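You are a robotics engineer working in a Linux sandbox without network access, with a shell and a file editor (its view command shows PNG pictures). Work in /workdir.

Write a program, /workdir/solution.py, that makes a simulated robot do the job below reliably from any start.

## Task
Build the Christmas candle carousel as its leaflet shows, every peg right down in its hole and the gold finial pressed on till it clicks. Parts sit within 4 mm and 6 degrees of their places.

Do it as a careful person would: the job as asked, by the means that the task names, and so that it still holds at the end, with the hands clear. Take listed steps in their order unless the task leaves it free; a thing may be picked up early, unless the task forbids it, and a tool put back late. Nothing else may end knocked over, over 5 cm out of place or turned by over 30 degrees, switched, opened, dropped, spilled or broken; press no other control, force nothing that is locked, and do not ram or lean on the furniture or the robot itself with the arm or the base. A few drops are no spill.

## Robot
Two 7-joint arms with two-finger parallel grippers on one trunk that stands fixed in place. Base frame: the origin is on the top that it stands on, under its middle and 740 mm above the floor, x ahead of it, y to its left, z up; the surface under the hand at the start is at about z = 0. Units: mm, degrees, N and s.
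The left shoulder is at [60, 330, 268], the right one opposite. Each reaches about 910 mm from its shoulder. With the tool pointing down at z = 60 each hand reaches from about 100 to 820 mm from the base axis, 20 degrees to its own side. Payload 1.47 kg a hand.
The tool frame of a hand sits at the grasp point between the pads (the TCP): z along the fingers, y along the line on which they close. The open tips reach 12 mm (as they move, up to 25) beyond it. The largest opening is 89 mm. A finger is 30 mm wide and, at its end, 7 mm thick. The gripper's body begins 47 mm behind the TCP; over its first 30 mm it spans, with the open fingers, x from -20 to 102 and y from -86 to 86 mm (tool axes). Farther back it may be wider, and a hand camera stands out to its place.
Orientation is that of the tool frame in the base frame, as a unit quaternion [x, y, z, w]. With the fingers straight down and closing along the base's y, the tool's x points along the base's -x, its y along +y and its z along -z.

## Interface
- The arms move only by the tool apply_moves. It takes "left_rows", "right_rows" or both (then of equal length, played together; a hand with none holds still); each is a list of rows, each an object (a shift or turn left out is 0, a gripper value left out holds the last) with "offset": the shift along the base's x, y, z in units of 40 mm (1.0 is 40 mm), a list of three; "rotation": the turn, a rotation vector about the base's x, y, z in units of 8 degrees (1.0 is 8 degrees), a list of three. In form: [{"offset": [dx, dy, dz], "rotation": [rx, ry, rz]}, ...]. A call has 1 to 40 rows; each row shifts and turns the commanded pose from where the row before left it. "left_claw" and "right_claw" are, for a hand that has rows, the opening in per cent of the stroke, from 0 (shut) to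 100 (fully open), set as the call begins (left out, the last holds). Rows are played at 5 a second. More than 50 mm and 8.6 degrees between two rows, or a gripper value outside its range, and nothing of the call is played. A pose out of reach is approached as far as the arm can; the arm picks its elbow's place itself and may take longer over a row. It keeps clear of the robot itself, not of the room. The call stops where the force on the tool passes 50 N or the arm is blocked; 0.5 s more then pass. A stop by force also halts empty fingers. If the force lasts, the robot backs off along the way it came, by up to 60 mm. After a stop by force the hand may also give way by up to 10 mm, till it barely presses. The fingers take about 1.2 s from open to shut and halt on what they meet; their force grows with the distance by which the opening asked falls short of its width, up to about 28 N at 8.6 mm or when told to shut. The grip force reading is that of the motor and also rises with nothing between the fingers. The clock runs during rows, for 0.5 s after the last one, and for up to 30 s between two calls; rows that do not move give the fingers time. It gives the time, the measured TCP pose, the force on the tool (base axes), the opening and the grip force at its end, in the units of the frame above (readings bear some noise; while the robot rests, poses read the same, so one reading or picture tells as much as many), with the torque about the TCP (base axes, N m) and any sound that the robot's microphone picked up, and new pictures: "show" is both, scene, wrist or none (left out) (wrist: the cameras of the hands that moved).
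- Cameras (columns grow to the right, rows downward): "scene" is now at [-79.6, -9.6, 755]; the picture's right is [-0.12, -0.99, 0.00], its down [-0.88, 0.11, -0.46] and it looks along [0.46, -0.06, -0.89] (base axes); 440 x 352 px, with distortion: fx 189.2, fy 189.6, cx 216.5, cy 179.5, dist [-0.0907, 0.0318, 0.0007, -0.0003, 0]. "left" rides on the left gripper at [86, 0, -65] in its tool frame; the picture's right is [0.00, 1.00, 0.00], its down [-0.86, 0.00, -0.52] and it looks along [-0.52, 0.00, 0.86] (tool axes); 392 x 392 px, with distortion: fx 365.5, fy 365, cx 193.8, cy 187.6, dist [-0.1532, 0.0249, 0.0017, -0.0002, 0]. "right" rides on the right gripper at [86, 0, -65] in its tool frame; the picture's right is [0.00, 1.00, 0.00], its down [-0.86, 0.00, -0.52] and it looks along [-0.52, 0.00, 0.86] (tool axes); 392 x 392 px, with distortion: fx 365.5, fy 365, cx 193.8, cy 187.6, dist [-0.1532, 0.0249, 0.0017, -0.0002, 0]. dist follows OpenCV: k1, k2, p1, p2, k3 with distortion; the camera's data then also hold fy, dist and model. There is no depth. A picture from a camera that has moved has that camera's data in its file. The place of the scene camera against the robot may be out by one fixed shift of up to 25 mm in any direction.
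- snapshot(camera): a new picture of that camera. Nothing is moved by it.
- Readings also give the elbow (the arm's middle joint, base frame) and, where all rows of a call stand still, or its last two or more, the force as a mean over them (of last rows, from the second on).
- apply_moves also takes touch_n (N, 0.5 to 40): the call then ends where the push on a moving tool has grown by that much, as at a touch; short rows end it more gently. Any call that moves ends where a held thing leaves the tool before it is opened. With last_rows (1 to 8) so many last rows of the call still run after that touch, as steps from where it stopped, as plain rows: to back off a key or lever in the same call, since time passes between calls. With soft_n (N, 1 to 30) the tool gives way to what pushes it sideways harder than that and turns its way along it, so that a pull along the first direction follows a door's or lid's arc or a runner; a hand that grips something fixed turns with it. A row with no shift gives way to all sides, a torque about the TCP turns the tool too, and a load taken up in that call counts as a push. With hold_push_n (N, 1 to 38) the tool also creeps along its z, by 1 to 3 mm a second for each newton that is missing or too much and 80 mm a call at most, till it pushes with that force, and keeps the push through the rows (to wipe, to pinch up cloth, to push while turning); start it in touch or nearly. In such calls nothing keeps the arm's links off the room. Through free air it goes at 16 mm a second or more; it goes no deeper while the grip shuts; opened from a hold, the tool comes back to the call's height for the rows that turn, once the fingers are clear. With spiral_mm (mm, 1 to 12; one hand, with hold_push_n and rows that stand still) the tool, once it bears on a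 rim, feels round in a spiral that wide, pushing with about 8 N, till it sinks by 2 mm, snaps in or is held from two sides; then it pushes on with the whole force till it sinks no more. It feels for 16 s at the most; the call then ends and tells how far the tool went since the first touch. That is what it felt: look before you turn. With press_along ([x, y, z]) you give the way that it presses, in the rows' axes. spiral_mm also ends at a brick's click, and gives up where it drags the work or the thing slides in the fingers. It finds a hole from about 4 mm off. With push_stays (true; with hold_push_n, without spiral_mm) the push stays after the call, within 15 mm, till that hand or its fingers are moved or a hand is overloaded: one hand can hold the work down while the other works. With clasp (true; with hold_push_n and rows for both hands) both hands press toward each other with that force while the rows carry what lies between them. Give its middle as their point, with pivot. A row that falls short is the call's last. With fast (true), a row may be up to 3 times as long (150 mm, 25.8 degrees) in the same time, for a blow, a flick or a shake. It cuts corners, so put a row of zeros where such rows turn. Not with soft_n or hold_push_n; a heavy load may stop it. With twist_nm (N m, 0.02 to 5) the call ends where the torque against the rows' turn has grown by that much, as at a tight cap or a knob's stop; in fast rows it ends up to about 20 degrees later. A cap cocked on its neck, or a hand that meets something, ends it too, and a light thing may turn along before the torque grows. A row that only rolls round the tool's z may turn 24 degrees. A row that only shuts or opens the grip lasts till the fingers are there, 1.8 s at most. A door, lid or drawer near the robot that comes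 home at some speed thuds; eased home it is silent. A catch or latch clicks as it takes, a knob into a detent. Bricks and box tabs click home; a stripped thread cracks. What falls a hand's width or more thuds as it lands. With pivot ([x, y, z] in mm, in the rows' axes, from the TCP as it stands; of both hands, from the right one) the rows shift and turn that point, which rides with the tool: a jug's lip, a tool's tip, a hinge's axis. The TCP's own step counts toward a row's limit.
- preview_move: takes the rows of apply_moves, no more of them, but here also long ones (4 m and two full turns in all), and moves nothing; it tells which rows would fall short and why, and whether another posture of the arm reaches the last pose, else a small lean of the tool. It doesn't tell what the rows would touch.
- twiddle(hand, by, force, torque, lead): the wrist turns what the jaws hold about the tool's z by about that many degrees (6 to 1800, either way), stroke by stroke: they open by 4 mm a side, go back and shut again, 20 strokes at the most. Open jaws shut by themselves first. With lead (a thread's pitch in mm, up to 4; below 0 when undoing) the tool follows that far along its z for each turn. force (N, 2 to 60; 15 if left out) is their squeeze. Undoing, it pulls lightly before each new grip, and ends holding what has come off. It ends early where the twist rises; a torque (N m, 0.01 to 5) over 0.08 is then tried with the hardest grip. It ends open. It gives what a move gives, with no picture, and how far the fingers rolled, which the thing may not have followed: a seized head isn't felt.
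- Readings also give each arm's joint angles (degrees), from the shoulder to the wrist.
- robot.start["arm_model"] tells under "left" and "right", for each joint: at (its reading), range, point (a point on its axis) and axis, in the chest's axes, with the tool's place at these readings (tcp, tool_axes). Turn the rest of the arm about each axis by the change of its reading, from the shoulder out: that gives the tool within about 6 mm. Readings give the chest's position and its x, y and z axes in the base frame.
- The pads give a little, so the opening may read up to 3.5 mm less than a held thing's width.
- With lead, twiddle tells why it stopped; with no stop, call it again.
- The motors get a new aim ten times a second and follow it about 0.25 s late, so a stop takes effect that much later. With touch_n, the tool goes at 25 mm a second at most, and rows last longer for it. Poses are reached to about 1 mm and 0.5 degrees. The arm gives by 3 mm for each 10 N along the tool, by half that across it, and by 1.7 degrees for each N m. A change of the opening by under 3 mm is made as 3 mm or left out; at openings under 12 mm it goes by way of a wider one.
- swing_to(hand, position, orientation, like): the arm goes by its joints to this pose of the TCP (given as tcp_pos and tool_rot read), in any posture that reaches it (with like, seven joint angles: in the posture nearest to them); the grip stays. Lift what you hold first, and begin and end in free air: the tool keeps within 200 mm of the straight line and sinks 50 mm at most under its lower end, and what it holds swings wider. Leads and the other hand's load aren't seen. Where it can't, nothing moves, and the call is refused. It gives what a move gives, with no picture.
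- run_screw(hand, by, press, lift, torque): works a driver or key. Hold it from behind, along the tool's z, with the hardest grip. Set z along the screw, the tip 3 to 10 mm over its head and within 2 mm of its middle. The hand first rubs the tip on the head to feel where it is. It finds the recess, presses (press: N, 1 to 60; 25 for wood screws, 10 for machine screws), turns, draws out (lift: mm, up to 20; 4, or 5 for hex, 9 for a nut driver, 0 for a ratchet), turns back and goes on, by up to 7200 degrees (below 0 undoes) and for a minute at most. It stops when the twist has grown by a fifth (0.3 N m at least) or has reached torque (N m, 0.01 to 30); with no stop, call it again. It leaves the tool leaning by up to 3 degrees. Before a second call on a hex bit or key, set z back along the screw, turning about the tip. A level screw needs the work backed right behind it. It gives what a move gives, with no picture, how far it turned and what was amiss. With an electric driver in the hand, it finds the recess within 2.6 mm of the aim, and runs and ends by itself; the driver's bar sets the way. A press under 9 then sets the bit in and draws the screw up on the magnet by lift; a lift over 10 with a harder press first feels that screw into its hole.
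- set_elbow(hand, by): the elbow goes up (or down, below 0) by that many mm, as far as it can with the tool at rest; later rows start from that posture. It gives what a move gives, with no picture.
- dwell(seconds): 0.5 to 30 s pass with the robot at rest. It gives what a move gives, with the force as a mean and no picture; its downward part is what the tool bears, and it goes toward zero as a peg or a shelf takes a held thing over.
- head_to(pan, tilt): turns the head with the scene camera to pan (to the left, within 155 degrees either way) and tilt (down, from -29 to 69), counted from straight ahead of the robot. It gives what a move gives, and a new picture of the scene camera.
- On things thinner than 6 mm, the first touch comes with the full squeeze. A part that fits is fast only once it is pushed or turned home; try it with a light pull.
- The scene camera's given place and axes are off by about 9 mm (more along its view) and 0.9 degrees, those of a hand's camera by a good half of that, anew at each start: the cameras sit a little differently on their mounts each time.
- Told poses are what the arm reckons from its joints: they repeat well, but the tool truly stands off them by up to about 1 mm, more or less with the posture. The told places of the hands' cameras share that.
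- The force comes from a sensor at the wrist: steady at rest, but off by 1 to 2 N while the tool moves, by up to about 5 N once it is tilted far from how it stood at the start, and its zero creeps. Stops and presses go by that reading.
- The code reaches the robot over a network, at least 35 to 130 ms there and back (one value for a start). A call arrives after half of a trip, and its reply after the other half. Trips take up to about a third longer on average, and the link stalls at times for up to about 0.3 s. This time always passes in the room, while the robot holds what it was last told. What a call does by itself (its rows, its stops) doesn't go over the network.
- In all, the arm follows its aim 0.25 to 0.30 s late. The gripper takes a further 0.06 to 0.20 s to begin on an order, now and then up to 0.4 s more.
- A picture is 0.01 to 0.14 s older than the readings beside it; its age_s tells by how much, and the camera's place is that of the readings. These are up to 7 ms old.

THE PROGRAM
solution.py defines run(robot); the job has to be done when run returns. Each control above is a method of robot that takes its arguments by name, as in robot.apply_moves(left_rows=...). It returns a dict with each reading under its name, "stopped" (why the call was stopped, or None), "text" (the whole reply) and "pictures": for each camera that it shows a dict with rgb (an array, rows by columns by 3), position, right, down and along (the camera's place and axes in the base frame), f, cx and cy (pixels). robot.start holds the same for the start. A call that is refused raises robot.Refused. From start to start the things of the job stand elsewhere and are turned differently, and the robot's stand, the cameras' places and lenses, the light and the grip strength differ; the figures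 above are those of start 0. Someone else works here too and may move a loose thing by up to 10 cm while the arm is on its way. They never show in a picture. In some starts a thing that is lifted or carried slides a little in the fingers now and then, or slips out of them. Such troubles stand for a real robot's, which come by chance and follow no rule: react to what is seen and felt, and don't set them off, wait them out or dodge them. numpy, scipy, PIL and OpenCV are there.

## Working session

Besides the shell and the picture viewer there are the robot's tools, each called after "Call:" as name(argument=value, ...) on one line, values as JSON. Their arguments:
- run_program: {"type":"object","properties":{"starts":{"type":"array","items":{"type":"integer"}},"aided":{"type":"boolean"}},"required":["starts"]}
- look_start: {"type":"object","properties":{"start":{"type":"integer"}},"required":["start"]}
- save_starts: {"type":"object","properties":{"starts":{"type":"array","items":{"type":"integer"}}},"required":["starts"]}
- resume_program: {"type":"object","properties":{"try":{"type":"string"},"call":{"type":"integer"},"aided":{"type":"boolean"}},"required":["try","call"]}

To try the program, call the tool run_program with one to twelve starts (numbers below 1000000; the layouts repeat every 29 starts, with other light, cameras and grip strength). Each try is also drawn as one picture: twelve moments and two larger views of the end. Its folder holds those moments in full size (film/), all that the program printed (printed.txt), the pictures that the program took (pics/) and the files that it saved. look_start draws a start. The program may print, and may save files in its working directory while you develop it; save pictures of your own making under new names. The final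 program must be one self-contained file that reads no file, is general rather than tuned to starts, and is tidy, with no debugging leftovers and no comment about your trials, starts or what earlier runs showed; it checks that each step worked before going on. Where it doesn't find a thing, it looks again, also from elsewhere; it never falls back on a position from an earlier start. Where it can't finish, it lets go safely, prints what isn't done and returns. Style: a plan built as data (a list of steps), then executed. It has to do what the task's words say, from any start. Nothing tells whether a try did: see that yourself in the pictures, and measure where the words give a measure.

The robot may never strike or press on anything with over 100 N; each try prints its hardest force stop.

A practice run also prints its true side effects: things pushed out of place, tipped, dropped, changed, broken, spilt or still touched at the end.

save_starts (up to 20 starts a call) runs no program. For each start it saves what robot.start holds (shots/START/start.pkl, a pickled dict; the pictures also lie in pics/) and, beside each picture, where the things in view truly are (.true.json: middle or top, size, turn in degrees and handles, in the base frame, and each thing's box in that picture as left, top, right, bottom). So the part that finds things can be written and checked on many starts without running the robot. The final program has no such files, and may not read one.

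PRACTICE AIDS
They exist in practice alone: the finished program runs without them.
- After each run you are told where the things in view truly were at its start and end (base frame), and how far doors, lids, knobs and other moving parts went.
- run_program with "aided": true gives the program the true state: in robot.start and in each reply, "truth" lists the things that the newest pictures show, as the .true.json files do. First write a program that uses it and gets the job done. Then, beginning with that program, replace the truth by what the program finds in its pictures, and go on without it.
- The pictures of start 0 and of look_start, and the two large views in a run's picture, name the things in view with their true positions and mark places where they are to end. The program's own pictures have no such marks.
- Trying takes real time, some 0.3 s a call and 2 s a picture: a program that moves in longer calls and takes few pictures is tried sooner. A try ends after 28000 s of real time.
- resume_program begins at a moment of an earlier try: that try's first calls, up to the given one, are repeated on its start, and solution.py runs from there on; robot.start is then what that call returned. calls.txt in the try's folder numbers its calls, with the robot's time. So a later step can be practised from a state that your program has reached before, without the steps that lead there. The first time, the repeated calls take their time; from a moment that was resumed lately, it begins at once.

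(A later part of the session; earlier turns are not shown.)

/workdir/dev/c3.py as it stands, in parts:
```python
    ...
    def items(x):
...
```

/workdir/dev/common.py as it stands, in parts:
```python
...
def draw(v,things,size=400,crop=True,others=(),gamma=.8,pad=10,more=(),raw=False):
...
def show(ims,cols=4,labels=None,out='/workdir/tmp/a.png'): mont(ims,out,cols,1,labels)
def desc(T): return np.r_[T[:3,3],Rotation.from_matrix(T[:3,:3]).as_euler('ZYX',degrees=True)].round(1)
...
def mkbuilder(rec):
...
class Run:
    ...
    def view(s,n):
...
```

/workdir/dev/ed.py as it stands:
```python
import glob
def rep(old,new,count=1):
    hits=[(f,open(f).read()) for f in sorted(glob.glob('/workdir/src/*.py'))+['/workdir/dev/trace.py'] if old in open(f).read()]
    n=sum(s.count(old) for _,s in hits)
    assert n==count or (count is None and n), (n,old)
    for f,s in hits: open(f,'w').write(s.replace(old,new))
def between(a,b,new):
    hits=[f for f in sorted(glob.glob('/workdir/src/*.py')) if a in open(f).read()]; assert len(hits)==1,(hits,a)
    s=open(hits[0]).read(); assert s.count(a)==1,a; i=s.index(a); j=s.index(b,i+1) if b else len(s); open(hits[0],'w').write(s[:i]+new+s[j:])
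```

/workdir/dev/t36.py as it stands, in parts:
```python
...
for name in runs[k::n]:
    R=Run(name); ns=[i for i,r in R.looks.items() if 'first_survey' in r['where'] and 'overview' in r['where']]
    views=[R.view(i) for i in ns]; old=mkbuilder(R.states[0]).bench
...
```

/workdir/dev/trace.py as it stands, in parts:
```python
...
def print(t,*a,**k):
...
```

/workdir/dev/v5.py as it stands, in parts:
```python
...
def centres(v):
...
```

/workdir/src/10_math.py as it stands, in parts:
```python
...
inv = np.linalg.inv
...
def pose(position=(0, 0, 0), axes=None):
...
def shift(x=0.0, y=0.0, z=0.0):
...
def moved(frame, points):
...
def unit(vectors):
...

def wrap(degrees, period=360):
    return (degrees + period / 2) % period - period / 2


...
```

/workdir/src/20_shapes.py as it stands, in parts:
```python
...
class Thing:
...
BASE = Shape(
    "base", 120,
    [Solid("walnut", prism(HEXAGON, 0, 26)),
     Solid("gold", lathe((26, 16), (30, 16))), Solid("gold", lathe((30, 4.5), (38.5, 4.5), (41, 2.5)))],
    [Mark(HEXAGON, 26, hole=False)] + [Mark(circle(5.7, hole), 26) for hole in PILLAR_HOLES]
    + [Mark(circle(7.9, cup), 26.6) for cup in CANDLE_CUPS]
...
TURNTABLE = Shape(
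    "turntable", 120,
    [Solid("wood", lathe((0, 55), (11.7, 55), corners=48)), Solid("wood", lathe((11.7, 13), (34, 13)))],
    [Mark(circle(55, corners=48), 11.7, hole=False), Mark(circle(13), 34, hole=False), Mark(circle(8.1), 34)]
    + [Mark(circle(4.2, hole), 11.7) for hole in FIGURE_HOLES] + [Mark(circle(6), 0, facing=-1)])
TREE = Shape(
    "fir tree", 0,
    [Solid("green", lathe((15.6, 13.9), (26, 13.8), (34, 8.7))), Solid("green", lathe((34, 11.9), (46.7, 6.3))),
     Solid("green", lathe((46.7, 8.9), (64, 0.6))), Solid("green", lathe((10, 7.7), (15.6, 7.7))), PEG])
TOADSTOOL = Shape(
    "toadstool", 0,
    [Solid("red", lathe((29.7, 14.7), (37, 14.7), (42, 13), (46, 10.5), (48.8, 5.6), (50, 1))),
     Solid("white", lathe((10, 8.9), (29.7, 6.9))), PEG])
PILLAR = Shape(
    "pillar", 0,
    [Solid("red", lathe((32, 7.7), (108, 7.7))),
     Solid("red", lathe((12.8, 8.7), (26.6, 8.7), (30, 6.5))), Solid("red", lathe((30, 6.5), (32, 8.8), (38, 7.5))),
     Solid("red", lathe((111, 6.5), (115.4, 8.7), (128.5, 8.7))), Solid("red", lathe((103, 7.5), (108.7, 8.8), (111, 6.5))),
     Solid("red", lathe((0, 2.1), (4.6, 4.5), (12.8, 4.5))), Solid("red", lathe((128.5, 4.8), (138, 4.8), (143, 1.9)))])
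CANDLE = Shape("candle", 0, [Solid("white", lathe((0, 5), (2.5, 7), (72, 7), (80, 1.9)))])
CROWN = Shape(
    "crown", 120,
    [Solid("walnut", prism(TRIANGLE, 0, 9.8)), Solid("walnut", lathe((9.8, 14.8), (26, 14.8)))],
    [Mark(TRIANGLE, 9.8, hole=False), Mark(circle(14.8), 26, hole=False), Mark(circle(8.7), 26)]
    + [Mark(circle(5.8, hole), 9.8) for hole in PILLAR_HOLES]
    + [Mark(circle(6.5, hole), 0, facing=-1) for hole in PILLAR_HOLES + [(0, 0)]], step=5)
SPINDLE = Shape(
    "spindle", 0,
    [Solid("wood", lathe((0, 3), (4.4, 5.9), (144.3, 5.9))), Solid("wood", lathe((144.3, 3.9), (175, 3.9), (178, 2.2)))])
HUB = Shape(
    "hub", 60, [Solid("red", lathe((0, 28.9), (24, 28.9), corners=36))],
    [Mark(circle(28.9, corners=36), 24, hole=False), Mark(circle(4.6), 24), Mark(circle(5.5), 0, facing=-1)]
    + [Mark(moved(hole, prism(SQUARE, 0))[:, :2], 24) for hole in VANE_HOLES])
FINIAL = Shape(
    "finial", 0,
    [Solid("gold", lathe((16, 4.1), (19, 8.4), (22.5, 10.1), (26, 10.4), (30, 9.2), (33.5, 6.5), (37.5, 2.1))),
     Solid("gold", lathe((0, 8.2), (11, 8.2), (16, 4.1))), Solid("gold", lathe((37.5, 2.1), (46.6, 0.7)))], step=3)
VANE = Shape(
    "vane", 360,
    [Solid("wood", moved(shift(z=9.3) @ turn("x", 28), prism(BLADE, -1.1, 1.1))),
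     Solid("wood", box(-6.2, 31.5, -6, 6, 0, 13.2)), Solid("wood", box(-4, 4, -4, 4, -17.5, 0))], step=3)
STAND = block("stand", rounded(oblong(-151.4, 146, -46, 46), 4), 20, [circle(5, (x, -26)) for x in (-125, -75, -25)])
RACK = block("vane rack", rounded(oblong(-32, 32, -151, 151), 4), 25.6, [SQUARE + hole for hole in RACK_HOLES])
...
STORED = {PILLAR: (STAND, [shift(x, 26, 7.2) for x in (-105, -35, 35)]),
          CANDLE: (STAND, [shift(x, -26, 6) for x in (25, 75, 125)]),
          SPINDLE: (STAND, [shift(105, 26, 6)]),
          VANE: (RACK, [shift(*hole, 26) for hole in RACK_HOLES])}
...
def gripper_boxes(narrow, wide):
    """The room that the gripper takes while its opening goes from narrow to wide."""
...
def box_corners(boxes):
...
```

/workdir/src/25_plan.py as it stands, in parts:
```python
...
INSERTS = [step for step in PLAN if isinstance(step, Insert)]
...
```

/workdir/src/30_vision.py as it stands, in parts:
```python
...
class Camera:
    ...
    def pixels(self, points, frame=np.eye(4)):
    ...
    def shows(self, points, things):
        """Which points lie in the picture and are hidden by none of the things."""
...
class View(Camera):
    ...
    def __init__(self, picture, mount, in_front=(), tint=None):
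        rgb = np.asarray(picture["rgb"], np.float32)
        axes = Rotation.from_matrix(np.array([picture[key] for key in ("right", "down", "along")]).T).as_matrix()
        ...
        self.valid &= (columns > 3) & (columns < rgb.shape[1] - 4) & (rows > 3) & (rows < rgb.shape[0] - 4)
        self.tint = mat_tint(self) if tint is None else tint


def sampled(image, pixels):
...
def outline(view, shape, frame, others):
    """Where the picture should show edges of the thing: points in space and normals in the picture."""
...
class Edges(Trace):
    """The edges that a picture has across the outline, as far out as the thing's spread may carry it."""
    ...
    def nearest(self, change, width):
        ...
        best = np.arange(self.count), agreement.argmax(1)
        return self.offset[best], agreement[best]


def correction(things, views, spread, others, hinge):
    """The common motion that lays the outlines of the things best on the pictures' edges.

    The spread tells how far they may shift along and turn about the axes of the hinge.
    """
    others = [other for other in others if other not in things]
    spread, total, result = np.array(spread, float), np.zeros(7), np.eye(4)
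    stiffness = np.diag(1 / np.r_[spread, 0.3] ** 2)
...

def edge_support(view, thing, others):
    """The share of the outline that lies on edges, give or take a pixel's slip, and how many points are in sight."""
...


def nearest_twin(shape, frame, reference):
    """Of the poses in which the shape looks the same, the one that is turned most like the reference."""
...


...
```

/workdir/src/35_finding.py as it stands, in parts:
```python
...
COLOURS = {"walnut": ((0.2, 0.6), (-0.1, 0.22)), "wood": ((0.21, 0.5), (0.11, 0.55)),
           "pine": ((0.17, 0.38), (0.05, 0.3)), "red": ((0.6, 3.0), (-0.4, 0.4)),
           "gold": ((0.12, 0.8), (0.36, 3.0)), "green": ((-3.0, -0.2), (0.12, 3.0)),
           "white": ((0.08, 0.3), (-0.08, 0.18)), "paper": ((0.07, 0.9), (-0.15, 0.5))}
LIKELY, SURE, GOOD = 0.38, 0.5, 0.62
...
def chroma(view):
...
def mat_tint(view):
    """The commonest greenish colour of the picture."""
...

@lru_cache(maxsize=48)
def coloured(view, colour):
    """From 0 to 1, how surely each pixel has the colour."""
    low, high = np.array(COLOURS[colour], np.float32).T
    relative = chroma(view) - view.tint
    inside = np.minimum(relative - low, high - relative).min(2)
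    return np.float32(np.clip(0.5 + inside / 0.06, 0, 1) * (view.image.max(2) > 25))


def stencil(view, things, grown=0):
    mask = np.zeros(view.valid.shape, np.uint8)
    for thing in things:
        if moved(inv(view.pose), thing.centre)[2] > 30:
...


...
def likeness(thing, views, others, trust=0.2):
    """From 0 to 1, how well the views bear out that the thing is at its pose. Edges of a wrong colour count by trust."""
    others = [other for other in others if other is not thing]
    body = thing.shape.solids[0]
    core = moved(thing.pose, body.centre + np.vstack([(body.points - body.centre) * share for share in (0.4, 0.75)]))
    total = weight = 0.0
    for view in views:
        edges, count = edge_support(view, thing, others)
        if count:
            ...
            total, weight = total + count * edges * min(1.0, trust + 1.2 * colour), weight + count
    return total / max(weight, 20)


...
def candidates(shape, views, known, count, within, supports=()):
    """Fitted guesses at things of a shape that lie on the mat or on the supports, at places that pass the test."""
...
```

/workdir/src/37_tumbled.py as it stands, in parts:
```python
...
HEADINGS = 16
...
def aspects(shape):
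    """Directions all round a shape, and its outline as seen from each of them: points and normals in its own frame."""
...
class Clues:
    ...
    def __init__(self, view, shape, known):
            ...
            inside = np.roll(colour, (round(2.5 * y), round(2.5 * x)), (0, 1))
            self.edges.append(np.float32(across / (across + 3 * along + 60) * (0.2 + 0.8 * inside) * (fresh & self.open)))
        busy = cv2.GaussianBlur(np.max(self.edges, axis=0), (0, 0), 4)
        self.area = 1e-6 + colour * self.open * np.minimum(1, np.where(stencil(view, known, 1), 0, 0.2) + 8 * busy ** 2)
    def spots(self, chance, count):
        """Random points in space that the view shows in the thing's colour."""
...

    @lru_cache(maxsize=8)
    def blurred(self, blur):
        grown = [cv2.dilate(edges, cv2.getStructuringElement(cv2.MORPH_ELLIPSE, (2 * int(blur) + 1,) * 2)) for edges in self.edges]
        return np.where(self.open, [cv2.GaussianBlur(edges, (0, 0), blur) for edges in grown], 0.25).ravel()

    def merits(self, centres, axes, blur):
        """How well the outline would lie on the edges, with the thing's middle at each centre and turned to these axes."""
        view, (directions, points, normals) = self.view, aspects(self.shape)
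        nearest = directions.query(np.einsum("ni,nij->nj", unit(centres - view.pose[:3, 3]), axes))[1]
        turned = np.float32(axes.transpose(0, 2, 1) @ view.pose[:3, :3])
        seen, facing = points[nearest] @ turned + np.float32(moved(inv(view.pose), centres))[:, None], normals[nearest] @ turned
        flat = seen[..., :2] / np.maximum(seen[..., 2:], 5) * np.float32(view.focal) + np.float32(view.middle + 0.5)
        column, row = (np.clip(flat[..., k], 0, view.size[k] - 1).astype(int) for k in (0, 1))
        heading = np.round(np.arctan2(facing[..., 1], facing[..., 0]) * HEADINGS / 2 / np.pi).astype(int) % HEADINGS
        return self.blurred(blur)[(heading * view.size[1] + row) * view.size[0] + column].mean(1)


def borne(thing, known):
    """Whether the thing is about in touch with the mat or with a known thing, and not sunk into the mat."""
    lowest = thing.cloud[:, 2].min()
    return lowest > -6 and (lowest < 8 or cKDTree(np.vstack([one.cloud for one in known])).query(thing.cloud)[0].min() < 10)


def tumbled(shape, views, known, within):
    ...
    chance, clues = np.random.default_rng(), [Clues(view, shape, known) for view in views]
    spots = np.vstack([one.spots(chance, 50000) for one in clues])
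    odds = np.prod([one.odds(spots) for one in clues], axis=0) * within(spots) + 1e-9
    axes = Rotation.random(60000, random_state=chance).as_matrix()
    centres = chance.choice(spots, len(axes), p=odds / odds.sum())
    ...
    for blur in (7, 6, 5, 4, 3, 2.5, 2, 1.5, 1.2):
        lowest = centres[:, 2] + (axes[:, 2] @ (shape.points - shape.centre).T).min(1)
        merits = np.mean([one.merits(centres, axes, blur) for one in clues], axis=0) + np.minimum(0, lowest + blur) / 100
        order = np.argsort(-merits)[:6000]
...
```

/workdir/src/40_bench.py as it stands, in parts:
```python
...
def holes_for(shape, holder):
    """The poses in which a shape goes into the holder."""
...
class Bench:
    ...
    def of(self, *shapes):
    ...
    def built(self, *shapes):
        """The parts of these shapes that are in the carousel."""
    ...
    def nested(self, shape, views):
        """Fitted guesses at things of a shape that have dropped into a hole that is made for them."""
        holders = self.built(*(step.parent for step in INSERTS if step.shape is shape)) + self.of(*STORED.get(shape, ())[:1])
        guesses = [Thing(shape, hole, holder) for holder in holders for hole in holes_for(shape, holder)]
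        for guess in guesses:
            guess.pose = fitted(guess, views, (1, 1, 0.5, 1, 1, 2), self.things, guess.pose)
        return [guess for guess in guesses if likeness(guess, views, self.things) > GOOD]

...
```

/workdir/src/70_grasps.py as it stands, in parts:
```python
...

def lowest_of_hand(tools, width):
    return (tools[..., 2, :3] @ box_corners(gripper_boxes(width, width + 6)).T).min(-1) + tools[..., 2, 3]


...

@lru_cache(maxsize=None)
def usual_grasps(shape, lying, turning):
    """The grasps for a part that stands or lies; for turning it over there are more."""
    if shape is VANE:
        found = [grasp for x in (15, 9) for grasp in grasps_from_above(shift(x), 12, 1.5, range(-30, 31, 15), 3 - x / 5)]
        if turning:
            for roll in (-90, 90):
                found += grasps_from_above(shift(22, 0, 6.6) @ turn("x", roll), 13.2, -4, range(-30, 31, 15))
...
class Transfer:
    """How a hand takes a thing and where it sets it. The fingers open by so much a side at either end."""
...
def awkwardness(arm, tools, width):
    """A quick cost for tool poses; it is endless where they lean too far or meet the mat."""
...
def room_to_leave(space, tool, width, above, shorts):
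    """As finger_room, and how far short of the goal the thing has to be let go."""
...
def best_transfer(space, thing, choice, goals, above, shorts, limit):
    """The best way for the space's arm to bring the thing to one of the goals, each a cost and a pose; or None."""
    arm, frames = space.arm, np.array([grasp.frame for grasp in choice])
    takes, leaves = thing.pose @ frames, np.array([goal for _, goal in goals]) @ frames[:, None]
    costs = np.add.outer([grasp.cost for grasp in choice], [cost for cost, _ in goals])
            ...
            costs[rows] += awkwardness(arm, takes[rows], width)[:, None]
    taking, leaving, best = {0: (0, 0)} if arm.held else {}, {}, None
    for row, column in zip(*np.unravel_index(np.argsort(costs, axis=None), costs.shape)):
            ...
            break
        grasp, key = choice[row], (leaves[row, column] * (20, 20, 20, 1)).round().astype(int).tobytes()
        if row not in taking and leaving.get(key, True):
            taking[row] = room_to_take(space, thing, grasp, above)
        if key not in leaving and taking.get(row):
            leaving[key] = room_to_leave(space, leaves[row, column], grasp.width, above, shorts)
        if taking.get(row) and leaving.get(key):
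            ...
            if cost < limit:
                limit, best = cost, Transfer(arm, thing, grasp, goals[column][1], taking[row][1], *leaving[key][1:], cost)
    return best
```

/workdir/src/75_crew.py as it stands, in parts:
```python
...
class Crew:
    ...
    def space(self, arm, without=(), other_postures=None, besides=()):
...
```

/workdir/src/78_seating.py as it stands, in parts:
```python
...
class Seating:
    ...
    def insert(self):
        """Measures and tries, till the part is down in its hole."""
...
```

```bash
cd /workdir && cat > tmp/p15.py <<'EOF'
import sys; sys.path.insert(0,'/workdir/dev')
from ed import *
rep('''def wrap(degrees, period=360):''','''def in_batches(function, *arrays):
    """The function's results for long arrays, worked out piece by piece to spare memory."""
    return np.concatenate([function(*(array[k:k + 2000] for array in arrays)) for k in range(0, len(arrays[0]), 2000)])


def wrap(degrees, period=360):''')
rep('''        self.tint = mat_tint(self) if tint is None else tint
''','''        self.tint, self.colours = mat_tint(self) if tint is None else tint, {}
''')
between('@lru_cache(maxsize=48)\ndef coloured','def stencil','''def coloured(view, colour):
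    """From 0 to 1, how surely each pixel has the colour."""
    if colour not in view.colours:
        low, high = np.array(COLOURS[colour], np.float32).T
        relative = chroma(view) - view.tint
        inside = np.minimum(relative - low, high - relative).min(2)
        view.colours[colour] = np.float32(np.clip(0.5 + inside / 0.06, 0, 1) * (view.image.max(2) > 25))
    return view.colours[colour]


''')
rep('''    return (tools[..., 2, :3] @ box_corners(gripper_boxes(width, width + 6)).T).min(-1) + tools[..., 2, 3]
''','''    return (tools[..., 2, :3] @ hand_corners(width).T).min(-1) + tools[..., 2, 3]
''')
rep('''def lowest_of_hand(''','''@lru_cache(maxsize=None)
def hand_corners(width):
    corners = box_corners(gripper_boxes(width, width + 6))
    return corners[ConvexHull(corners).vertices]


def lowest_of_hand(''')
between('''    arm, frames = space.arm, np.array([grasp.frame for grasp in choice])
    takes''','''    taking, leaving, best =''','''    arm, places, costs = space.arm, np.array([goal for _, goal in goals]), []
    for grasp in choice:
        take, leaves = thing.pose @ grasp.frame, places @ grasp.frame
        cost = grasp.cost + (0 if arm.held else awkwardness(arm, take, grasp.width))
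        costs.append(cost + 0.1 * (3 - (take[:3, :3] * leaves[:, :3, :3]).sum((1, 2))) + awkwardness(arm, leaves, grasp.width))
    costs = np.add(costs, [cost for cost, _ in goals])
''')
rep('''        grasp, key = choice[row], (leaves[row, column] * (20, 20, 20, 1)).round().astype(int).tobytes()
''','''        grasp, leave = choice[row], places[column] @ choice[row].frame
        key = (leave * (20, 20, 20, 1)).round().astype(int).tobytes()
''')
rep('room_to_leave(space, leaves[row, column], grasp','room_to_leave(space, leave, grasp')
rep('Transfer(arm, thing, grasp, goals[column][1],','Transfer(arm, thing, grasp, places[column],')
# tumbled
rep('''self.edges.append(np.float32(across / (across + 3 * along + 60) * (0.2 + 0.8 * inside) * (fresh & self.open)))
        busy = cv2.GaussianBlur(np.max(self.edges, axis=0), (0, 0), 4)''','''self.edges.append(np.uint8(across / (across + 3 * along + 60) * (50 + 200 * inside) * (fresh & self.open)))
        busy = cv2.GaussianBlur(np.max(self.edges, axis=0) / 250, (0, 0), 4)''')
between('''    @lru_cache(maxsize=8)
    def blurred''','def borne','''    def blurred(self, blur):
        disc = cv2.getStructuringElement(cv2.MORPH_ELLIPSE, (2 * int(blur) + 1,) * 2)
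        return np.array([np.where(self.open, cv2.GaussianBlur(cv2.dilate(edges, disc), (0, 0), blur), 62) for edges in self.edges])

    def outlines(self, centres, axes):
        """Headings, rows and columns of the outlines, with the thing's middle at each centre and turned to these axes."""
        view, (directions, points, normals) = self.view, aspects(self.shape)
        nearest = directions.query(np.einsum("ni,nij->nj", unit(centres - view.pose[:3, 3]), axes))[1]
        turned = np.float32(axes.transpose(0, 2, 1) @ view.pose[:3, :3])
        seen, facing = points[nearest] @ turned + np.float32(moved(inv(view.pose), centres))[:, None], normals[nearest] @ turned
        flat = seen[..., :2] / np.maximum(seen[..., 2:], 5) * np.float32(view.focal) + np.float32(view.middle + 0.5)
        column, row = (np.clip(flat[..., k], 0, view.size[k] - 1).astype(int) for k in (0, 1))
        return np.round(np.arctan2(facing[..., 1], facing[..., 0]) * HEADINGS / 2 / np.pi).astype(int) % HEADINGS, row, column

    def merits(self, centres, axes, blur):
        """From 0 to 1, how well each of the outlines lies on the edges."""
        edges = self.blurred(blur)
        return in_batches(lambda *some: edges[self.outlines(*some)].mean(1) / 250, centres, axes)


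''')
rep('''    spots = np.vstack([one.spots(chance, 50000) for one in clues])
    odds = np.prod([one.odds(spots) for one in clues], axis=0) * within(spots) + 1e-9
''','''    spots = np.vstack([one.spots(chance, 150000 // len(clues)) for one in clues])
    odds = in_batches(lambda some: np.prod([one.odds(some) for one in clues], axis=0) * within(some) + 1e-9, spots)
''')
rep('''        lowest = centres[:, 2] + (axes[:, 2] @ (shape.points - shape.centre).T).min(1)
''','''        lowest = centres[:, 2] + in_batches(lambda some: (some @ (shape.points - shape.centre).T).min(1), axes[:, 2])
''')
EOF
python3 tmp/p15.py; cd dev; timeout 570 python3 t40.py
```

```text
94
149
make peak 2 kept 1 rss 156 cpu 14
places peak 34 kept 1 rss 171 cpu 4
choose peak 21 kept 0 rss 171 cpu 55
views peak 23 kept 19 rss 191 cpu 0
search peak 65 kept 7 rss 263 cpu 87
0
close peak 6 kept 0 rss 263 cpu 1
```

```bash
cd /workdir && for s in 72 73 58 69 60 63 67; do echo "== $s"; grep -E "WRONG|TROUBLE|REFUSED|CRASH|AUDIT|FALLEN|INJECT|MISSING" runs/023_start$s/log.txt | sed -E "s/ +/ /g; s/ at \[.*//" | cut -c1-130; done
```

```text
== 72
[0 0s] INJECT {'vane': 1, 'turntable': 1}
[53 132s] TROUBLE Trouble('the turntable slipped out of the right hand')
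[301 756s] WRONG candle [-1.1, -1.4, 4.0, 0.6, -0.9, -0.0] 0.84
[301 756s] TROUBLE Trouble('the carousel looks wrong after setting the candle')
[312 789s] AUDIT True [1.7]
[540 1372s] INJECT drop vane [296.7 209. 78. -5.9 -1.9 -29.4]
[542 1375s] TROUBLE Trouble('the vane slipped out of the left hand')
[805 2133s] AUDIT True [1.6, -0.3]
== 73
[0 0s] INJECT {'candle': 2, 'fir tree': 1}
[40 74s] MISSING finial 1
[89 226s] INJECT drop fir tree [ 151.2 -296.7 45.5 -2.8 -0.3 -0. ]
[91 229s] TROUBLE Trouble('the fir tree slipped out of the left hand')
[102 250s] MISSING finial 1
[355 880s] INJECT drop candle [ 417.3 -346.2 96.3 2.3 0.4 0.1]
[357 883s] TROUBLE Trouble('the candle slipped out of the right hand')
[368 908s] MISSING finial 1
[621 1601s] MISSING finial 1
[621 1601s] TROUBLE Trouble('no finial is to be seen')
[638 1644s] MISSING finial 1
[638 1644s] TROUBLE Trouble('no finial is to be seen')
== 58
[0 0s] INJECT {'vane': 1, 'fir tree': 1}
[81 197s] INJECT drop fir tree [ 242. -203.5 54.2 -2.3 0.2 -0.3]
[83 200s] TROUBLE Trouble('the fir tree slipped out of the left hand')
[166 493s] TROUBLE Trouble('no hand has room for the next move')
[196 626s] TROUBLE Trouble('no hand has room for the next move')
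[227 755s] TROUBLE Trouble('no hand has room for the next move')
[257 881s] TROUBLE Trouble('no hand has room for the next move')
[287 1010s] TROUBLE Trouble('no hand has room for the next move')
[417 1404s] INJECT drop vane [355.2 -1.3 91.3 0.2 0.3 0.2]
[419 1408s] TROUBLE Trouble('the vane slipped out of the right hand')
[1035 3092s] AUDIT True [0.1, -0.4]
== 69
[0 0s] INJECT {'candle': 1, 'toadstool': 1}
[146 321s] INJECT drop toadstool [244.1 -96.2 55.4 -1.3 -0. 0.2]
[148 325s] TROUBLE Trouble('the toadstool slipped out of the left hand')
[327 812s] INJECT drop candle [340.3 -9.6 65.9 -3.1 -0. 0.1]
[329 816s] TROUBLE Trouble('the candle slipped out of the left hand')
[728 1844s] TROUBLE Trouble("the vane wasn't where it had been")
[829 2198s] AUDIT True [1.1, 0.1]
== 60
[0 0s] INJECT {'candle': 2, 'turntable': 1}
[54 131s] INJECT drop turntable [212. 322.2 55.3 45.9 -0.3 -0.2]
[56 133s] TROUBLE Trouble('the turntable slipped out of the right hand')
[348 824s] INJECT drop candle [351.4 -89.9 125.9 4.3 -0.2 0.2]
[350 827s] TROUBLE Trouble('the candle slipped out of the right hand')
[547 1339s] TROUBLE Trouble('the finial slipped out of the left hand')
[828 2091s] AUDIT True [0.7, 0.0]
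== 63
[0 0s] INJECT {'pillar': 3, 'crown': 1}
[270 604s] INJECT drop pillar [376.4 88.1 66. 2.9 -0.1 0.3]
[272 607s] TROUBLE Trouble('the pillar slipped out of the left hand')
[426 1019s] TROUBLE Trouble("the fingers didn't shut on the crown")
[443 1071s] INJECT drop crown [ 275.8 -190.2 59.7 6.8 -0.2 0.1]
[445 1074s] TROUBLE Trouble('the crown slipped out of the left hand')
[865 2119s] AUDIT True [-0.9, 0.7]
== 67
[0 0s] INJECT {'pillar': 1, 'finial': 1}
[173 395s] INJECT drop pillar [324.2 74. 66.5 2.4 0. -0.2]
[175 398s] TROUBLE Trouble('the pillar slipped out of the left hand')
[489 1248s] INJECT drop finial [483.4 603.9 63. 126.2 83.7 47.9]
[491 1251s] TROUBLE Trouble('the finial slipped out of the left hand')
[800 2048s] AUDIT True [1.1, -0.5]
```

```bash
cd /workdir && cat > dev/t41.py <<'EOF'
from common import *
R=Run('023_start73'); P=np.array([295,186,11.])
ns=[i for i,r in R.looks.items() if 'overview' in r['where']]
ims=[];lab=[]
for n in ns:
    v=R.view(n)
    if v.shows(P[None],[]).all():
        t=Thing(FINIAL,shift(*P)@shift(z=-23)); 
        ims.append(draw(v,[t],260,raw=True,pad=25)); lab.append(n)
        c=v.pixels(P).round().astype(int); ch=(chroma(v)-v.tint)[c[1]-8:c[1]+9,c[0]-8:c[0]+9].reshape(-1,2); k=np.argsort(-ch[:,1])[:40]
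        print(n,v.tint,ch[k].mean(0),coloured(v,'gold')[c[1]-20:c[1]+20,c[0]-20:c[0]+20].sum())
show(ims[:8],4,lab[:8])
EOF
cd dev; python3 t41.py
```

```text
1 [-0.12  0.12] [0.44 1.03] 329.2097
6 [-0.12  0.12] [0.45 0.98] 368.24872
7 [-0.12  0.12] [0.45 1.08] 311.05435
8 [-0.12  0.12] [0.49 1.25] 334.5467
123 [-0.12  0.12] [0.46 1.06] 322.3092
124 [-0.12  0.12] [0.47 1.14] 311.96603
129 [-0.12  0.12] [0.43 0.97] 367.63168
130 [-0.12  0.12] [0.46 1.09] 309.08112
131 [-0.12  0.12] [0.48 1.24] 333.93872
136 [-0.12  0.12] [0.44 1.07] 402.1441
137 [-0.12  0.12] [0.46 1.08] 290.57812
138 [-0.12  0.12] [0.49 1.29] 367.72845
140 [-0.12  0.13] [0.46 1.1 ] 392.71118
```

View /workdir/tmp/a.png

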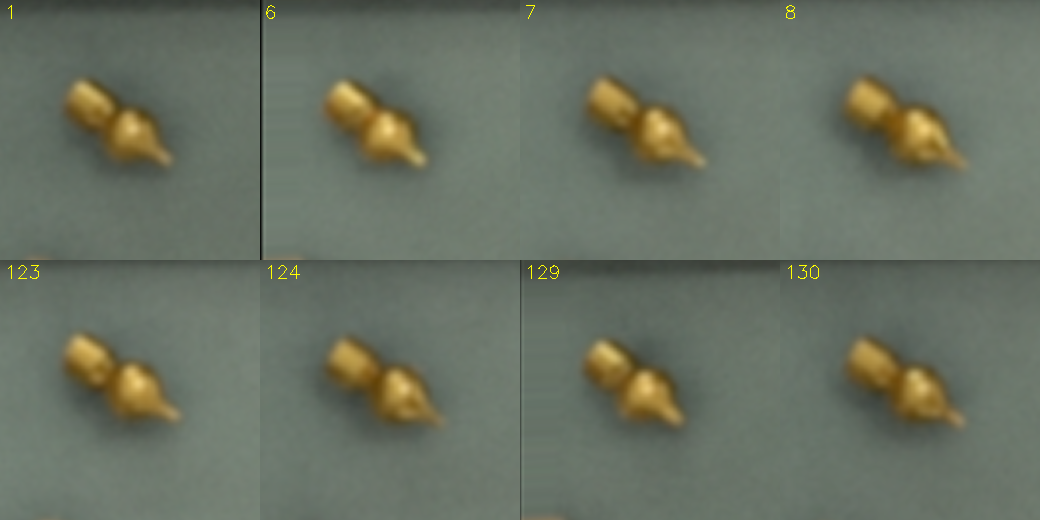

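```bash
cd /workdir && cat > dev/t42.py <<'EOF'
from common import *
R=Run('023_start73'); P=np.array([295,186,11.])
ns=[i for i,r in R.looks.items() if 'first_survey' in r['where'] and 'overview' in r['where']]
views=[R.view(i) for i in ns]; b=mkbuilder(R.states[0]).bench
print([(t.shape.name,round(t.merit,2)) for t in b.things])
G=candidates(FINIAL,views,b.things,11,b.on_mat)
for g in G: print(desc(g.pose),g.centre,round(likeness(g,views,b.things),2),round(likeness(g,views,b.things,1),2),[(v.n,round(edge_support(v,g,b.things)[0],2)) for v in views if edge_support(v,g,b.things)[1]])
g=max(G,key=lambda g:likeness(g,views,b.things))
vs=[v for v in views if v.shows(P[None],[]).all()]
show([draw(v,[g],300,pad=10) for v in vs],4)
EOF
cd dev; python3 t42.py; cd ..; grep -h "found finial" runs/02*/log.txt | awk '{print $5}' | sort -n | tr '\n' ' '
```

```text
[('base', np.float64(0.91)), ('stand', np.float64(0.75)), ('pillar', np.float64(0.83)), ('spindle', np.float64(0.8)), ('pillar', np.float64(0.8)), ('pillar', np.float64(0.75)), ('candle', np.float64(0.67)), ('candle', np.float64(0.6)), ('candle', np.float64(0.59)), ('vane rack', np.float64(0.8)), ('vane', np.float64(0.85)), ('vane', np.float64(0.84)), ('vane', np.float64(0.83)), ('leaflet', np.float64(0.75)), ('turntable', np.float64(0.71)), ('crown', np.float64(0.84)), ('hub', np.float64(0.77)), ('toadstool', np.float64(0.76)), ('fir tree', np.float64(0.72)), ('fir tree', np.float64(0.72)), ('vane', np.float64(0.92)), ('vane', np.float64(0.91)), ('vane', np.float64(0.85))]
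[307.3 205.9  10.  -59.1  81.9  65.5] [294.06 186.82  11.41] 0.3 0.3 [(1, np.float64(0.28)), (6, np.float64(0.35)), (7, np.float64(0.32)), (8, np.float64(0.26))]
[292.1 184.9   0.2  -0.    0.    0.4] [292.1  184.75  23.5 ] 0.25 0.25 [(1, np.float64(0.3)), (6, np.float64(0.26)), (7, np.float64(0.21)), (8, np.float64(0.23))]
[289.3 178.2  11.5  95.3  85.8  30. ] [299.12 199.27  12.98] 0.38 0.38 [(1, np.float64(0.34)), (6, np.float64(0.42)), (7, np.float64(0.35)), (8, np.float64(0.4))]
[ 316.4  191.2    6.4 -101.1   77.6   44. ] [297.42 178.29  10.04] 0.33 0.33 [(1, np.float64(0.29)), (6, np.float64(0.29)), (7, np.float64(0.37)), (8, np.float64(0.38))]
[286.4 180.6  10.6  91.6  79.7  58.6] [305.98 193.12  12.79] 0.3 0.34 [(1, np.float64(0.37)), (6, np.float64(0.3)), (7, np.float64(0.35)), (8, np.float64(0.35))]
[260.7 177.6   8.9  52.6  80.   43.2] [283.57 181.23  11.85] 0.23 0.23 [(1, np.float64(0.24)), (6, np.float64(0.21)), (7, np.float64(0.27)), (8, np.float64(0.2))]
[295.3 188.3  13.6 -13.1  81.5 113.4] [281.53 169.54  12.23] 0.06 0.22 [(1, np.float64(0.24)), (6, np.float64(0.21)), (7, np.float64(0.23)), (8, np.float64(0.23)), (15, np.float64(0.1))]
0.38 0.4 0.42 0.44 0.48 0.5 0.5 0.5 0.52 0.53 0.54 0.54 0.54 0.55 0.56 0.56 0.57 0.57 0.58 0.59 0.59 0.59 0.61 0.61 0.61 0.62 0.62 0.63 0.63 0.64 0.64 0.64 0.65 0.66 0.66 0.67 0.67 0.68 0.68 0.7 0.7 0.71 0.71 0.71 0.72 0.72 0.74 0.75 0.76 0.76 
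```

View /workdir/tmp/a.png

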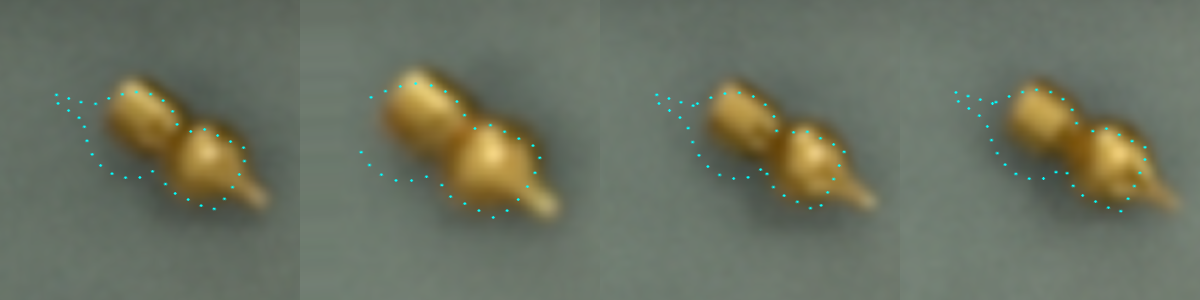

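```bash
cd /workdir && grep -hE "refit finial|gauge finial" runs/02[1-3]*/log.txt | sed -E 's/.*(refit|gauge) finial \[[^]]*\] (True |False )?//' | awk '{print $1}' | sort -n | awk '{a[NR]=$1} END{for(i=1;i<=12;i++) printf a[i]" "; print "... median",a[int(NR/2)],NR}'
cat > dev/t43.py <<'EOF'
from common import *
def region(view,thing,others,d=2):
    p,n=outline(view,thing.shape,thing.pose,[o for o in others if o is not thing])
    if len(p)<8: return 0,0
    col=np.max([coloured(view,s.colour) for s in thing.shape.solids],axis=0); f=view.pixels(p)
    a,b=sampled(col,np.array([f-d*n,f+d*n]))
    return (a*(1-b)).sum(),len(p)
def reg(t,views,o):
    s,n=np.sum([region(v,t,o) for v in views],axis=0); return s/max(n,20)
for name in sys.argv[3:][int(sys.argv[1])::int(sys.argv[2])]:
    R=Run(name)
    ns=[i for i,r in R.looks.items() if 'first_survey' in r['where'] and 'overview' in r['where']]
    views=[R.view(i) for i in ns]; b=mkbuilder(R.states[0]).bench
    print(name,' '.join(f'{t.shape.name[:3]} {likeness(t,views,b.things):.2f}/{reg(t,views,b.things):.2f}' for t in b.things if t.shape in(FINIAL,TREE,TOADSTOOL,HUB,CANDLE,TURNTABLE,CROWN)))
    K=[t for t in b.things if t.shape is not FINIAL]
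    print('   finial guesses',' '.join(f'{likeness(g,views,K):.2f}/{reg(g,views,K):.2f}' for g in candidates(FINIAL,views,K,11,b.on_mat)))
    out=[]
    for s in (FINIAL,TREE,TOADSTOOL,HUB,CANDLE,PILLAR,SPINDLE,VANE):
        G=candidates(s,views,b.things,11,b.on_mat,b.of(RACK,STAND,BASE))
        if G: out.append(f'{s.name[:3]} {max(likeness(g,views,b.things) for g in G):.2f}/{max(reg(g,views,b.things) for g in G):.2f}')
    print('   ghosts',*out,flush=True)
EOF
cd dev; L="023_start73 023_start72 022_start35 021_start7 023_start60 021_start10"; (OMP_NUM_THREADS=1 timeout 560 python3 t43.py 0 2 $L > ../tmp/o0.txt 2>&1 &  OMP_NUM_THREADS=1 timeout 560 python3 t43.py 1 2 $L > ../tmp/o1.txt 2>&1; wait); cat ../tmp/o0.txt ../tmp/o1.txt
```

```text
0.62 0.62 0.63 0.64 0.64 0.64 0.64 0.65 0.65 0.65 0.65 0.66 ... median 0.74 205
023_start73 can 0.67/0.42 can 0.63/0.27 can 0.59/0.15 tur 0.85/0.49 cro 0.84/0.75 hub 0.77/0.25 toa 0.76/0.19 fir 0.72/0.91 fir 0.72/0.81
   finial guesses 0.30/0.78 0.25/0.55 0.38/0.42 0.33/0.08 0.30/0.34 0.23/0.15 0.06/0.25
   ghosts fin 0.43/0.78 can 0.89/0.73 spi 0.71/0.52 van 0.39/0.35
022_start35 can 0.73/0.20 can 0.71/0.16 can 0.68/0.34 tur 0.91/0.54 cro 0.86/0.73 hub 0.83/0.29 toa 0.82/0.25 fir 0.91/0.99 fir 0.85/0.98 fin 0.55/0.84
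   finial guesses 0.55/0.84 0.35/0.23 0.38/0.41 0.20/0.32 0.18/0.27 0.16/0.21 0.12/0.05 0.28/0.33 0.37/0.41 0.07/0.04 0.17/0.18
   ghosts fin 0.46/0.36 can 0.78/0.92 spi 0.52/0.61 van 0.47/0.25
023_start60 can 0.74/0.25 can 0.71/0.17 can 0.78/0.23 tur 0.90/0.52 cro 0.87/0.78 hub 0.79/0.31 toa 0.86/0.30 fir 0.91/0.99 fir 0.89/1.00 fin 0.56/0.79
   finial guesses 0.56/0.79 0.32/0.29 0.32/0.38 0.36/0.42 0.23/0.34 0.30/0.35
   ghosts fin 0.42/0.45 can 0.70/0.60 spi 0.77/0.43 van 0.50/0.42
023_start72 can 0.74/0.25 can 0.73/0.24 can 0.71/0.30 tur 0.92/0.56 cro 0.87/0.77 hub 0.84/0.26 toa 0.83/0.27 fir 0.90/1.00 fir 0.90/0.96 fin 0.72/0.84
   finial guesses 0.72/0.84 0.38/0.41 0.42/0.62 0.71/0.84 0.24/0.25 0.23/0.28 0.14/0.09 0.24/0.21 0.18/0.23 0.16/0.22 0.14/0.08
   ghosts fin 0.44/0.43 can 0.76/0.50 spi 0.53/0.37 van 0.50/0.39
021_start7 can 0.77/0.22 can 0.72/0.36 can 0.72/0.22 tur 0.92/0.56 cro 0.85/0.86 hub 0.80/0.26 toa 0.81/0.36 fir 0.91/0.99 fir 0.83/0.89 fin 0.54/0.84
   finial guesses 0.52/0.82 0.31/0.40 0.54/0.84 0.39/0.52 0.30/0.09 0.27/0.25 0.28/0.11
   ghosts fin 0.43/0.42 can 0.63/0.45 spi 0.60/0.46 van 0.46/0.34
021_start10 can 0.72/0.39 can 0.65/0.16 can 0.63/0.17 tur 0.89/0.50 cro 0.86/0.80 hub 0.76/0.30 toa 0.82/0.33 fir 0.90/1.00 fir 0.89/0.99 fin 0.62/0.86
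   finial guesses 0.62/0.86 0.40/0.74 0.35/0.28 0.62/0.86 0.32/0.33 0.33/0.32
   ghosts fin 0.47/0.41 can 0.92/0.82 spi 0.80/0.61 van 0.54/0.37
```

```bash
cd /workdir && cat > tmp/p16.py <<'EOF'
import sys; sys.path.insert(0,'/workdir/dev')
from ed import *
between('def edge_support(','def nearest_twin','')
rep('''        return self.offset[best], agreement[best]
''','''        return self.offset[best], agreement[best]

    @property
    def support(self):
        """The share of the outline that lies on edges, give or take a pixel's slip."""
        offset, agreement = self.nearest(np.zeros(7), 1.5)
        weighted = self.slope[:, :3].T * agreement * self.weight
        slip = np.linalg.solve(weighted @ self.slope[:, :3] + 2 * np.eye(3), weighted @ offset)
        return self.nearest(np.r_[slip, np.zeros(4)], 1.0)[1].mean()
''')
between('''        edges, count = edge_support(view, thing, others)''','''    return total / max(weight, 20)''','''        edges = Edges(view, thing, others, thing.pose, np.zeros(6), 5)
        if edges.count >= 8:
            member, shown = coloured(view, body.colour), core[view.shows(core, others)]
            colour = sampled(member, view.pixels(shown)[None]).mean() if len(shown) else 0.5
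            inside, outside = sampled(member, [edges.pixels - 2 * edges.normals, edges.pixels + 2 * edges.normals])
            merit = max(edges.support * min(1.0, trust + 1.2 * colour), 0.8 * np.mean(inside * (1 - outside)))
            total, weight = total + edges.count * merit, weight + edges.count
''')
rep('''"""From 0 to 1, how well the views bear out that the thing is at its pose. Edges of a wrong colour count by trust."""''',
'''"""From 0 to 1, how well the views bear out that the thing is at its pose.

    Its outline may lie on edges or on the border of its colour. Edges round a wrong colour count by the trust.
    """''')
rep('''        holders = self.built(*(step.parent for step in INSERTS if step.shape is shape)) + self.of(*STORED.get(shape, ())[:1])
        guesses = [Thing(shape, hole, holder) for holder in holders for hole in holes_for(shape, holder)]
''','''        parents, stores = self.built(*(step.parent for step in INSERTS if step.shape is shape)), self.of(*STORED.get(shape, ())[:1])
        guesses = [Thing(shape, hole, holder) for holder in parents + stores for hole in holes_for(shape, holder)]
''')
rep('''for guess in guesses if likeness(guess, views, self.things) > GOOD]''','''for guess in guesses if guess.home in stores or likeness(guess, views, self.things) > GOOD]''')
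rep('that have dropped into a hole that is made for them','that stand in a hole that is made for them')
EOF
python3 tmp/p16.py; cat >> dev/common.py <<'EOF'
def edge_support(view,thing,others):
    e=Edges(view,thing,[o for o in others if o is not thing],thing.pose,np.zeros(6),5); return (e.support,e.count) if e.count>=8 else (0.,0)
EOF
grep -E "choose|found|TROUBLE|INJECT" runs/023_start58/log.txt | sed -n '26,75p' | sed -E 's/ +/ /g' | cut -c1-190 | grep -v None; grep -E "choose" runs/023_start58/log.txt | sed -E 's/ +/ /g' | cut -c1-100 | sed -n 3,14p
```

```text
[41 82s] choose turntable [183.4 80.8 -0.9 47.9 0.1 -0.3] firm-direct 2.8 s -> ('right', 'cost', 0.5, 'grasp', [-0.0, 0.0, 39.9, 105.0, 0.0, 180.0], 'take', [-27.1, -0.2, -0.2], 'leave', [31
[67 159s] choose fir tree [ 176.6 -279. -0.6 -2.4 0.1 -0.2] firm-direct 13.5 s -> ('left', 'cost', 11.0, 'grasp', [0.0, 9.8, 43.4, -90.0, -45.0, -180.0], 'take', [87.7, 45.2, 0.1], 'leave', 
[81 197s] INJECT drop fir tree [ 242. -203.5 54.2 -2.3 0.2 -0.3]
[83 200s] TROUBLE Trouble('the fir tree slipped out of the left hand') at ['advance', 'add_part', 'fit_in', '_tk', '_drop', 'set_opening', 'play', 'call']
[92 219s] found fir tree 0.79 [ 249.3 -239. 41.1 113.6 74.3 151.2]
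[97 242s] choose fir tree [ 575.6 -220.3 1.5 -0.7 0.1 -0.5] firm-direct 4.6 s -> ('right', 'cost', 0.8, 'grasp', [-0.0, -0.0, 39.4, -105.0, 0.0, 180.0], 'take', [74.3, 0.5, -0.0], 'leave', [
[142 380s] found fir tree 0.77 [ 249.1 -238.7 41.2 100.9 71.1 139.1]
[166 493s] TROUBLE Trouble('no hand has room for the next move') at ['advance', 'add_part', 'put_aside']
[173 534s] found fir tree 0.78 [ 249.1 -238.8 41.4 104.1 72.1 142.3]
[196 626s] TROUBLE Trouble('no hand has room for the next move') at ['advance', 'add_part', 'put_aside']
[203 666s] found fir tree 0.78 [ 249.2 -238.8 41.5 106.6 72.5 144.6]
[227 755s] TROUBLE Trouble('no hand has room for the next move') at ['advance', 'add_part', 'put_aside']
[234 799s] found fir tree 0.77 [ 249. -238.8 41.6 105.1 72.1 143.1]
[257 881s] TROUBLE Trouble('no hand has room for the next move') at ['advance', 'add_part', 'put_aside']
[264 924s] found fir tree 0.78 [ 249. -238.8 41.5 100.8 71. 139.1]
[287 1010s] TROUBLE Trouble('no hand has room for the next move') at ['advance', 'add_part', 'put_aside']
[97 242s] choose fir tree [ 249.2 -239.2 40.5 113.9 74.2 151.4] firm-direct 0.9 s -> None
[97 242s] choose fir tree [ 249.2 -239.2 40.5 113.9 74.2 151.4] turn-relay 0.7 s -> None
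[97 242s] choose fir tree [ 575.6 -220.3 1.5 -0.7 0.1 -0.5] firm-direct 4.6 s -> ('right', 'cost', 0
[129 319s] choose fir tree [ 249.2 -239.2 40.5 113.9 74.2 151.4] firm-direct 0.9 s -> None
[129 319s] choose fir tree [ 249.2 -239.2 40.5 113.9 74.2 151.4] turn-relay 0.6 s -> None
[129 319s] choose fir tree [ 249.2 -239.2 40.5 113.9 74.2 151.4] make-direct 8.1 s -> None
[129 319s] choose fir tree [ 249.2 -239.2 40.5 113.9 74.2 151.4] make-relay 9.2 s -> None
[147 425s] choose fir tree [ 249.2 -239.3 40.5 100.3 71.4 138.3] turn-relay 0.7 s -> None
[147 425s] choose fir tree [ 249.2 -239.3 40.5 100.3 71.4 138.3] make-relay 9.6 s -> None
[166 493s] choose fir tree [ 249.2 -239.3 40.5 100.3 71.4 138.3] firm-direct 0.8 s -> None
[166 493s] choose fir tree [ 249.2 -239.3 40.5 100.3 71.4 138.3] turn-relay 0.6 s -> None
[166 493s] choose fir tree [ 249.2 -239.3 40.5 100.3 71.4 138.3] make-direct 7.2 s -> None
```

```bash
cd /workdir/dev; cat t35.py; export OMP_NUM_THREADS=1; for k in 0 1; do (python3 t36.py $k 2 '023_*' > ../tmp/o$k.txt 2>&1; python3 t35.py $k 2 > ../tmp/q$k.txt 2>&1) & done; wait; cat ../tmp/o0.txt ../tmp/o1.txt
```

```text
from common import *
import re
def cases():
    for f in sorted(glob.glob('/workdir/runs/017_start1[16]/log.txt')+glob.glob('/workdir/runs/02*/log.txt')):
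        L=open(f).read().split('\n'); run=f.split('/')[-2]
        for i,l in enumerate(L):
            m=re.search(r"TROUBLE.*'the (.*) slipped",l)
            if m:
                rest='\n'.join(L[i:i+60]); ns=[int(x) for x in re.findall(r'  look (\d+) \w+ recover/relocate/look_round',rest)][:3]
                p=re.search(r'forget '+m.group(1)+r' \[(.*?)\]',rest)
                if ns and p: yield run,m.group(1),ns,np.array(p.group(1).split()[:3],float)
def novel(t,vs,known):
    tot=w=w2=0
    for v in vs:
        e=Edges(v,t,known,t.pose,np.zeros(6),5)
        if e.count<8: continue
        a=e.nearest(np.zeros(7),1.0)[1]; k=sampled(np.float32(known_edges(v,known)),e.pixels[None])[0]
        tot+=(a*(1-k)).sum(); w+=(1-k).sum(); w2+=e.count
    return round(tot/max(w,1),2),round(w/max(w2,1),2)
if __name__=='__main__':
  for run,name,ns,p in list(cases())[int(sys.argv[1])::int(sys.argv[2])]:
    R=Run(run); vs=[R.view(n) for n in ns]; b=vs[-1].b; S=SH[name]; known=b.bench.things
    t0=time.time(); g=tumbled(S,vs,known,b.bench.on_mat); f=best_of(g,vs,known,1); dt=time.time()-t0
    b.bench.dropped={S}; old=list(known); b.bench.search(S,vs); o=[t for t in b.bench.things if t not in old]
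    D=lambda t:f'{t.merit:.2f} {np.int32(t.pose[:3,3].round())} t{angle_between(t.pose[:3,2],UP):.0f}'
    same=f and o and norm((f[0].pose-o[0].pose)[:3,3])<4 and angle_between(f[0].pose[:3,2],o[0].pose[:3,2])<6
    print(run[1:].replace('start',''),name[:7],*(['same',D(o[0])] if same else ['NEW',*map(D,f),'ALL',*map(D,o[:1])]),flush=True)
Still running in the background as job /tmp/bash_jobs.1000/b764d6faa97f (pid 4845).
```

```bash
cd /workdir; cat tmp/o0.txt tmp/o1.txt | cut -c1-200; cat tmp/q0.txt tmp/q1.txt | sort
```

```text
023_start58 24 24 51 lost [] new []
023_start60 24 24 41 lost [] new []
023_start63 24 24 45 lost [] new []
023_start67 24 24 43 lost [] new []
023_start71 24 24 56 lost [] new []
023_start73 23 24 52 lost [] new [('finial', np.float32(0.62), [307.3, 205.9, 10.0])]
023_start59 24 24 47 lost [] new []
023_start61 24 24 50 lost [] new []
023_start64 23 24 57 lost [] new [('finial', np.float32(0.52), [256.0, 289.1, 9.5])]
023_start69 24 24 45 lost [] new []
023_start72 24 24 53 lost [] new []
023_start74 24 24 62 lost [] new []
17_11 vane same 0.90 [264 479  18] t32
17_16 crown same 0.84 [ 417 -501    0] t0
17_16 vane same 0.89 [ 506 -142   19] t32
20_3 vane same 0.92 [185 477  16] t31
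20_7 vane same 0.88 [ 285 -575   18] t152
21_15 fir tre same 0.80 [ 298 -469   20] t104
21_33 crown same 0.83 [ 357 -235    0] t0
21_38 vane same 0.93 [181 505  18] t30
21_40 pillar same 0.87 [412 193  42] t106
21_7 turntab same 0.87 [  30 -116   -1] t1
21_8 hub same 0.83 [273 388   0] t0
22_29 spindle same 0.82 [ 462 -268   11] t14
22_30 fir tre same 0.72 [ 467 -196   21] t105
22_30 spindle same 0.81 [439  44   8] t91
22_30 turntab same 0.92 [266 356   0] t0
22_31 candle same 0.78 [ 357 -121    6] t0
22_31 toadsto same 0.83 [161 201  -1] t0
22_32 candle same 0.67 [ 387 -229   20] t0
22_35 fir tre same 0.81 [ 149 -309   19] t103
22_40 turntab same 0.85 [129 609  14] t15
22_42 fir tre same 0.78 [ 191 -360   21] t104
22_42 pillar NEW 0.82 [ 519 -206    9] t90 ALL 0.84 [ 394 -271   10] t90
22_45 crown same 0.82 [ 397 -400   12] t13
22_45 pillar NEW 0.87 [ 249 -353   30] t90 ALL 0.89 [ 215 -215   29] t90
22_45 vane same 0.92 [ 535 -174   18] t32
22_46 hub same 0.86 [274 117   0] t0
22_46 pillar same 0.87 [ 426 -250    8] t90
22_48 candle same 0.74 [ 508 -418    6] t0
22_48 fir tre same 0.76 [ 145 -411   21] t104
23_58 fir tre same 0.79 [ 249 -239   41] t104
23_58 vane same 0.85 [359 -11  18] t152
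23_59 fir tre same 0.80 [ 157 -105   20] t104
23_60 candle same 0.94 [346 -91  27] t90
23_60 finial NEW 0.66 [164 532  10] t89 ALL 0.66 [163 533   7] t80
23_60 turntab same 0.89 [212 323   0] t0
23_63 crown same 0.88 [ 276 -189    0] t0
23_63 pillar NEW 0.83 [357 -64  30] t90 ALL 0.85 [376  77  30] t90
23_67 finial same 0.76 [478 619   8] t82
23_67 pillar NEW 0.85 [329  66  36] t71 ALL 0.85 [346 198  82] t109
23_69 candle same 0.78 [340  -9  20] t0
23_69 toadsto same 0.86 [ 238 -246    6] t73
23_72 turntab same 0.89 [235  69   0] t0
23_72 vane same 0.90 [313 267  18] t152
23_73 candle same 0.73 [ 419 -347   20] t0
23_73 fir tre same 0.85 [ 151 -296   -1] t0
```

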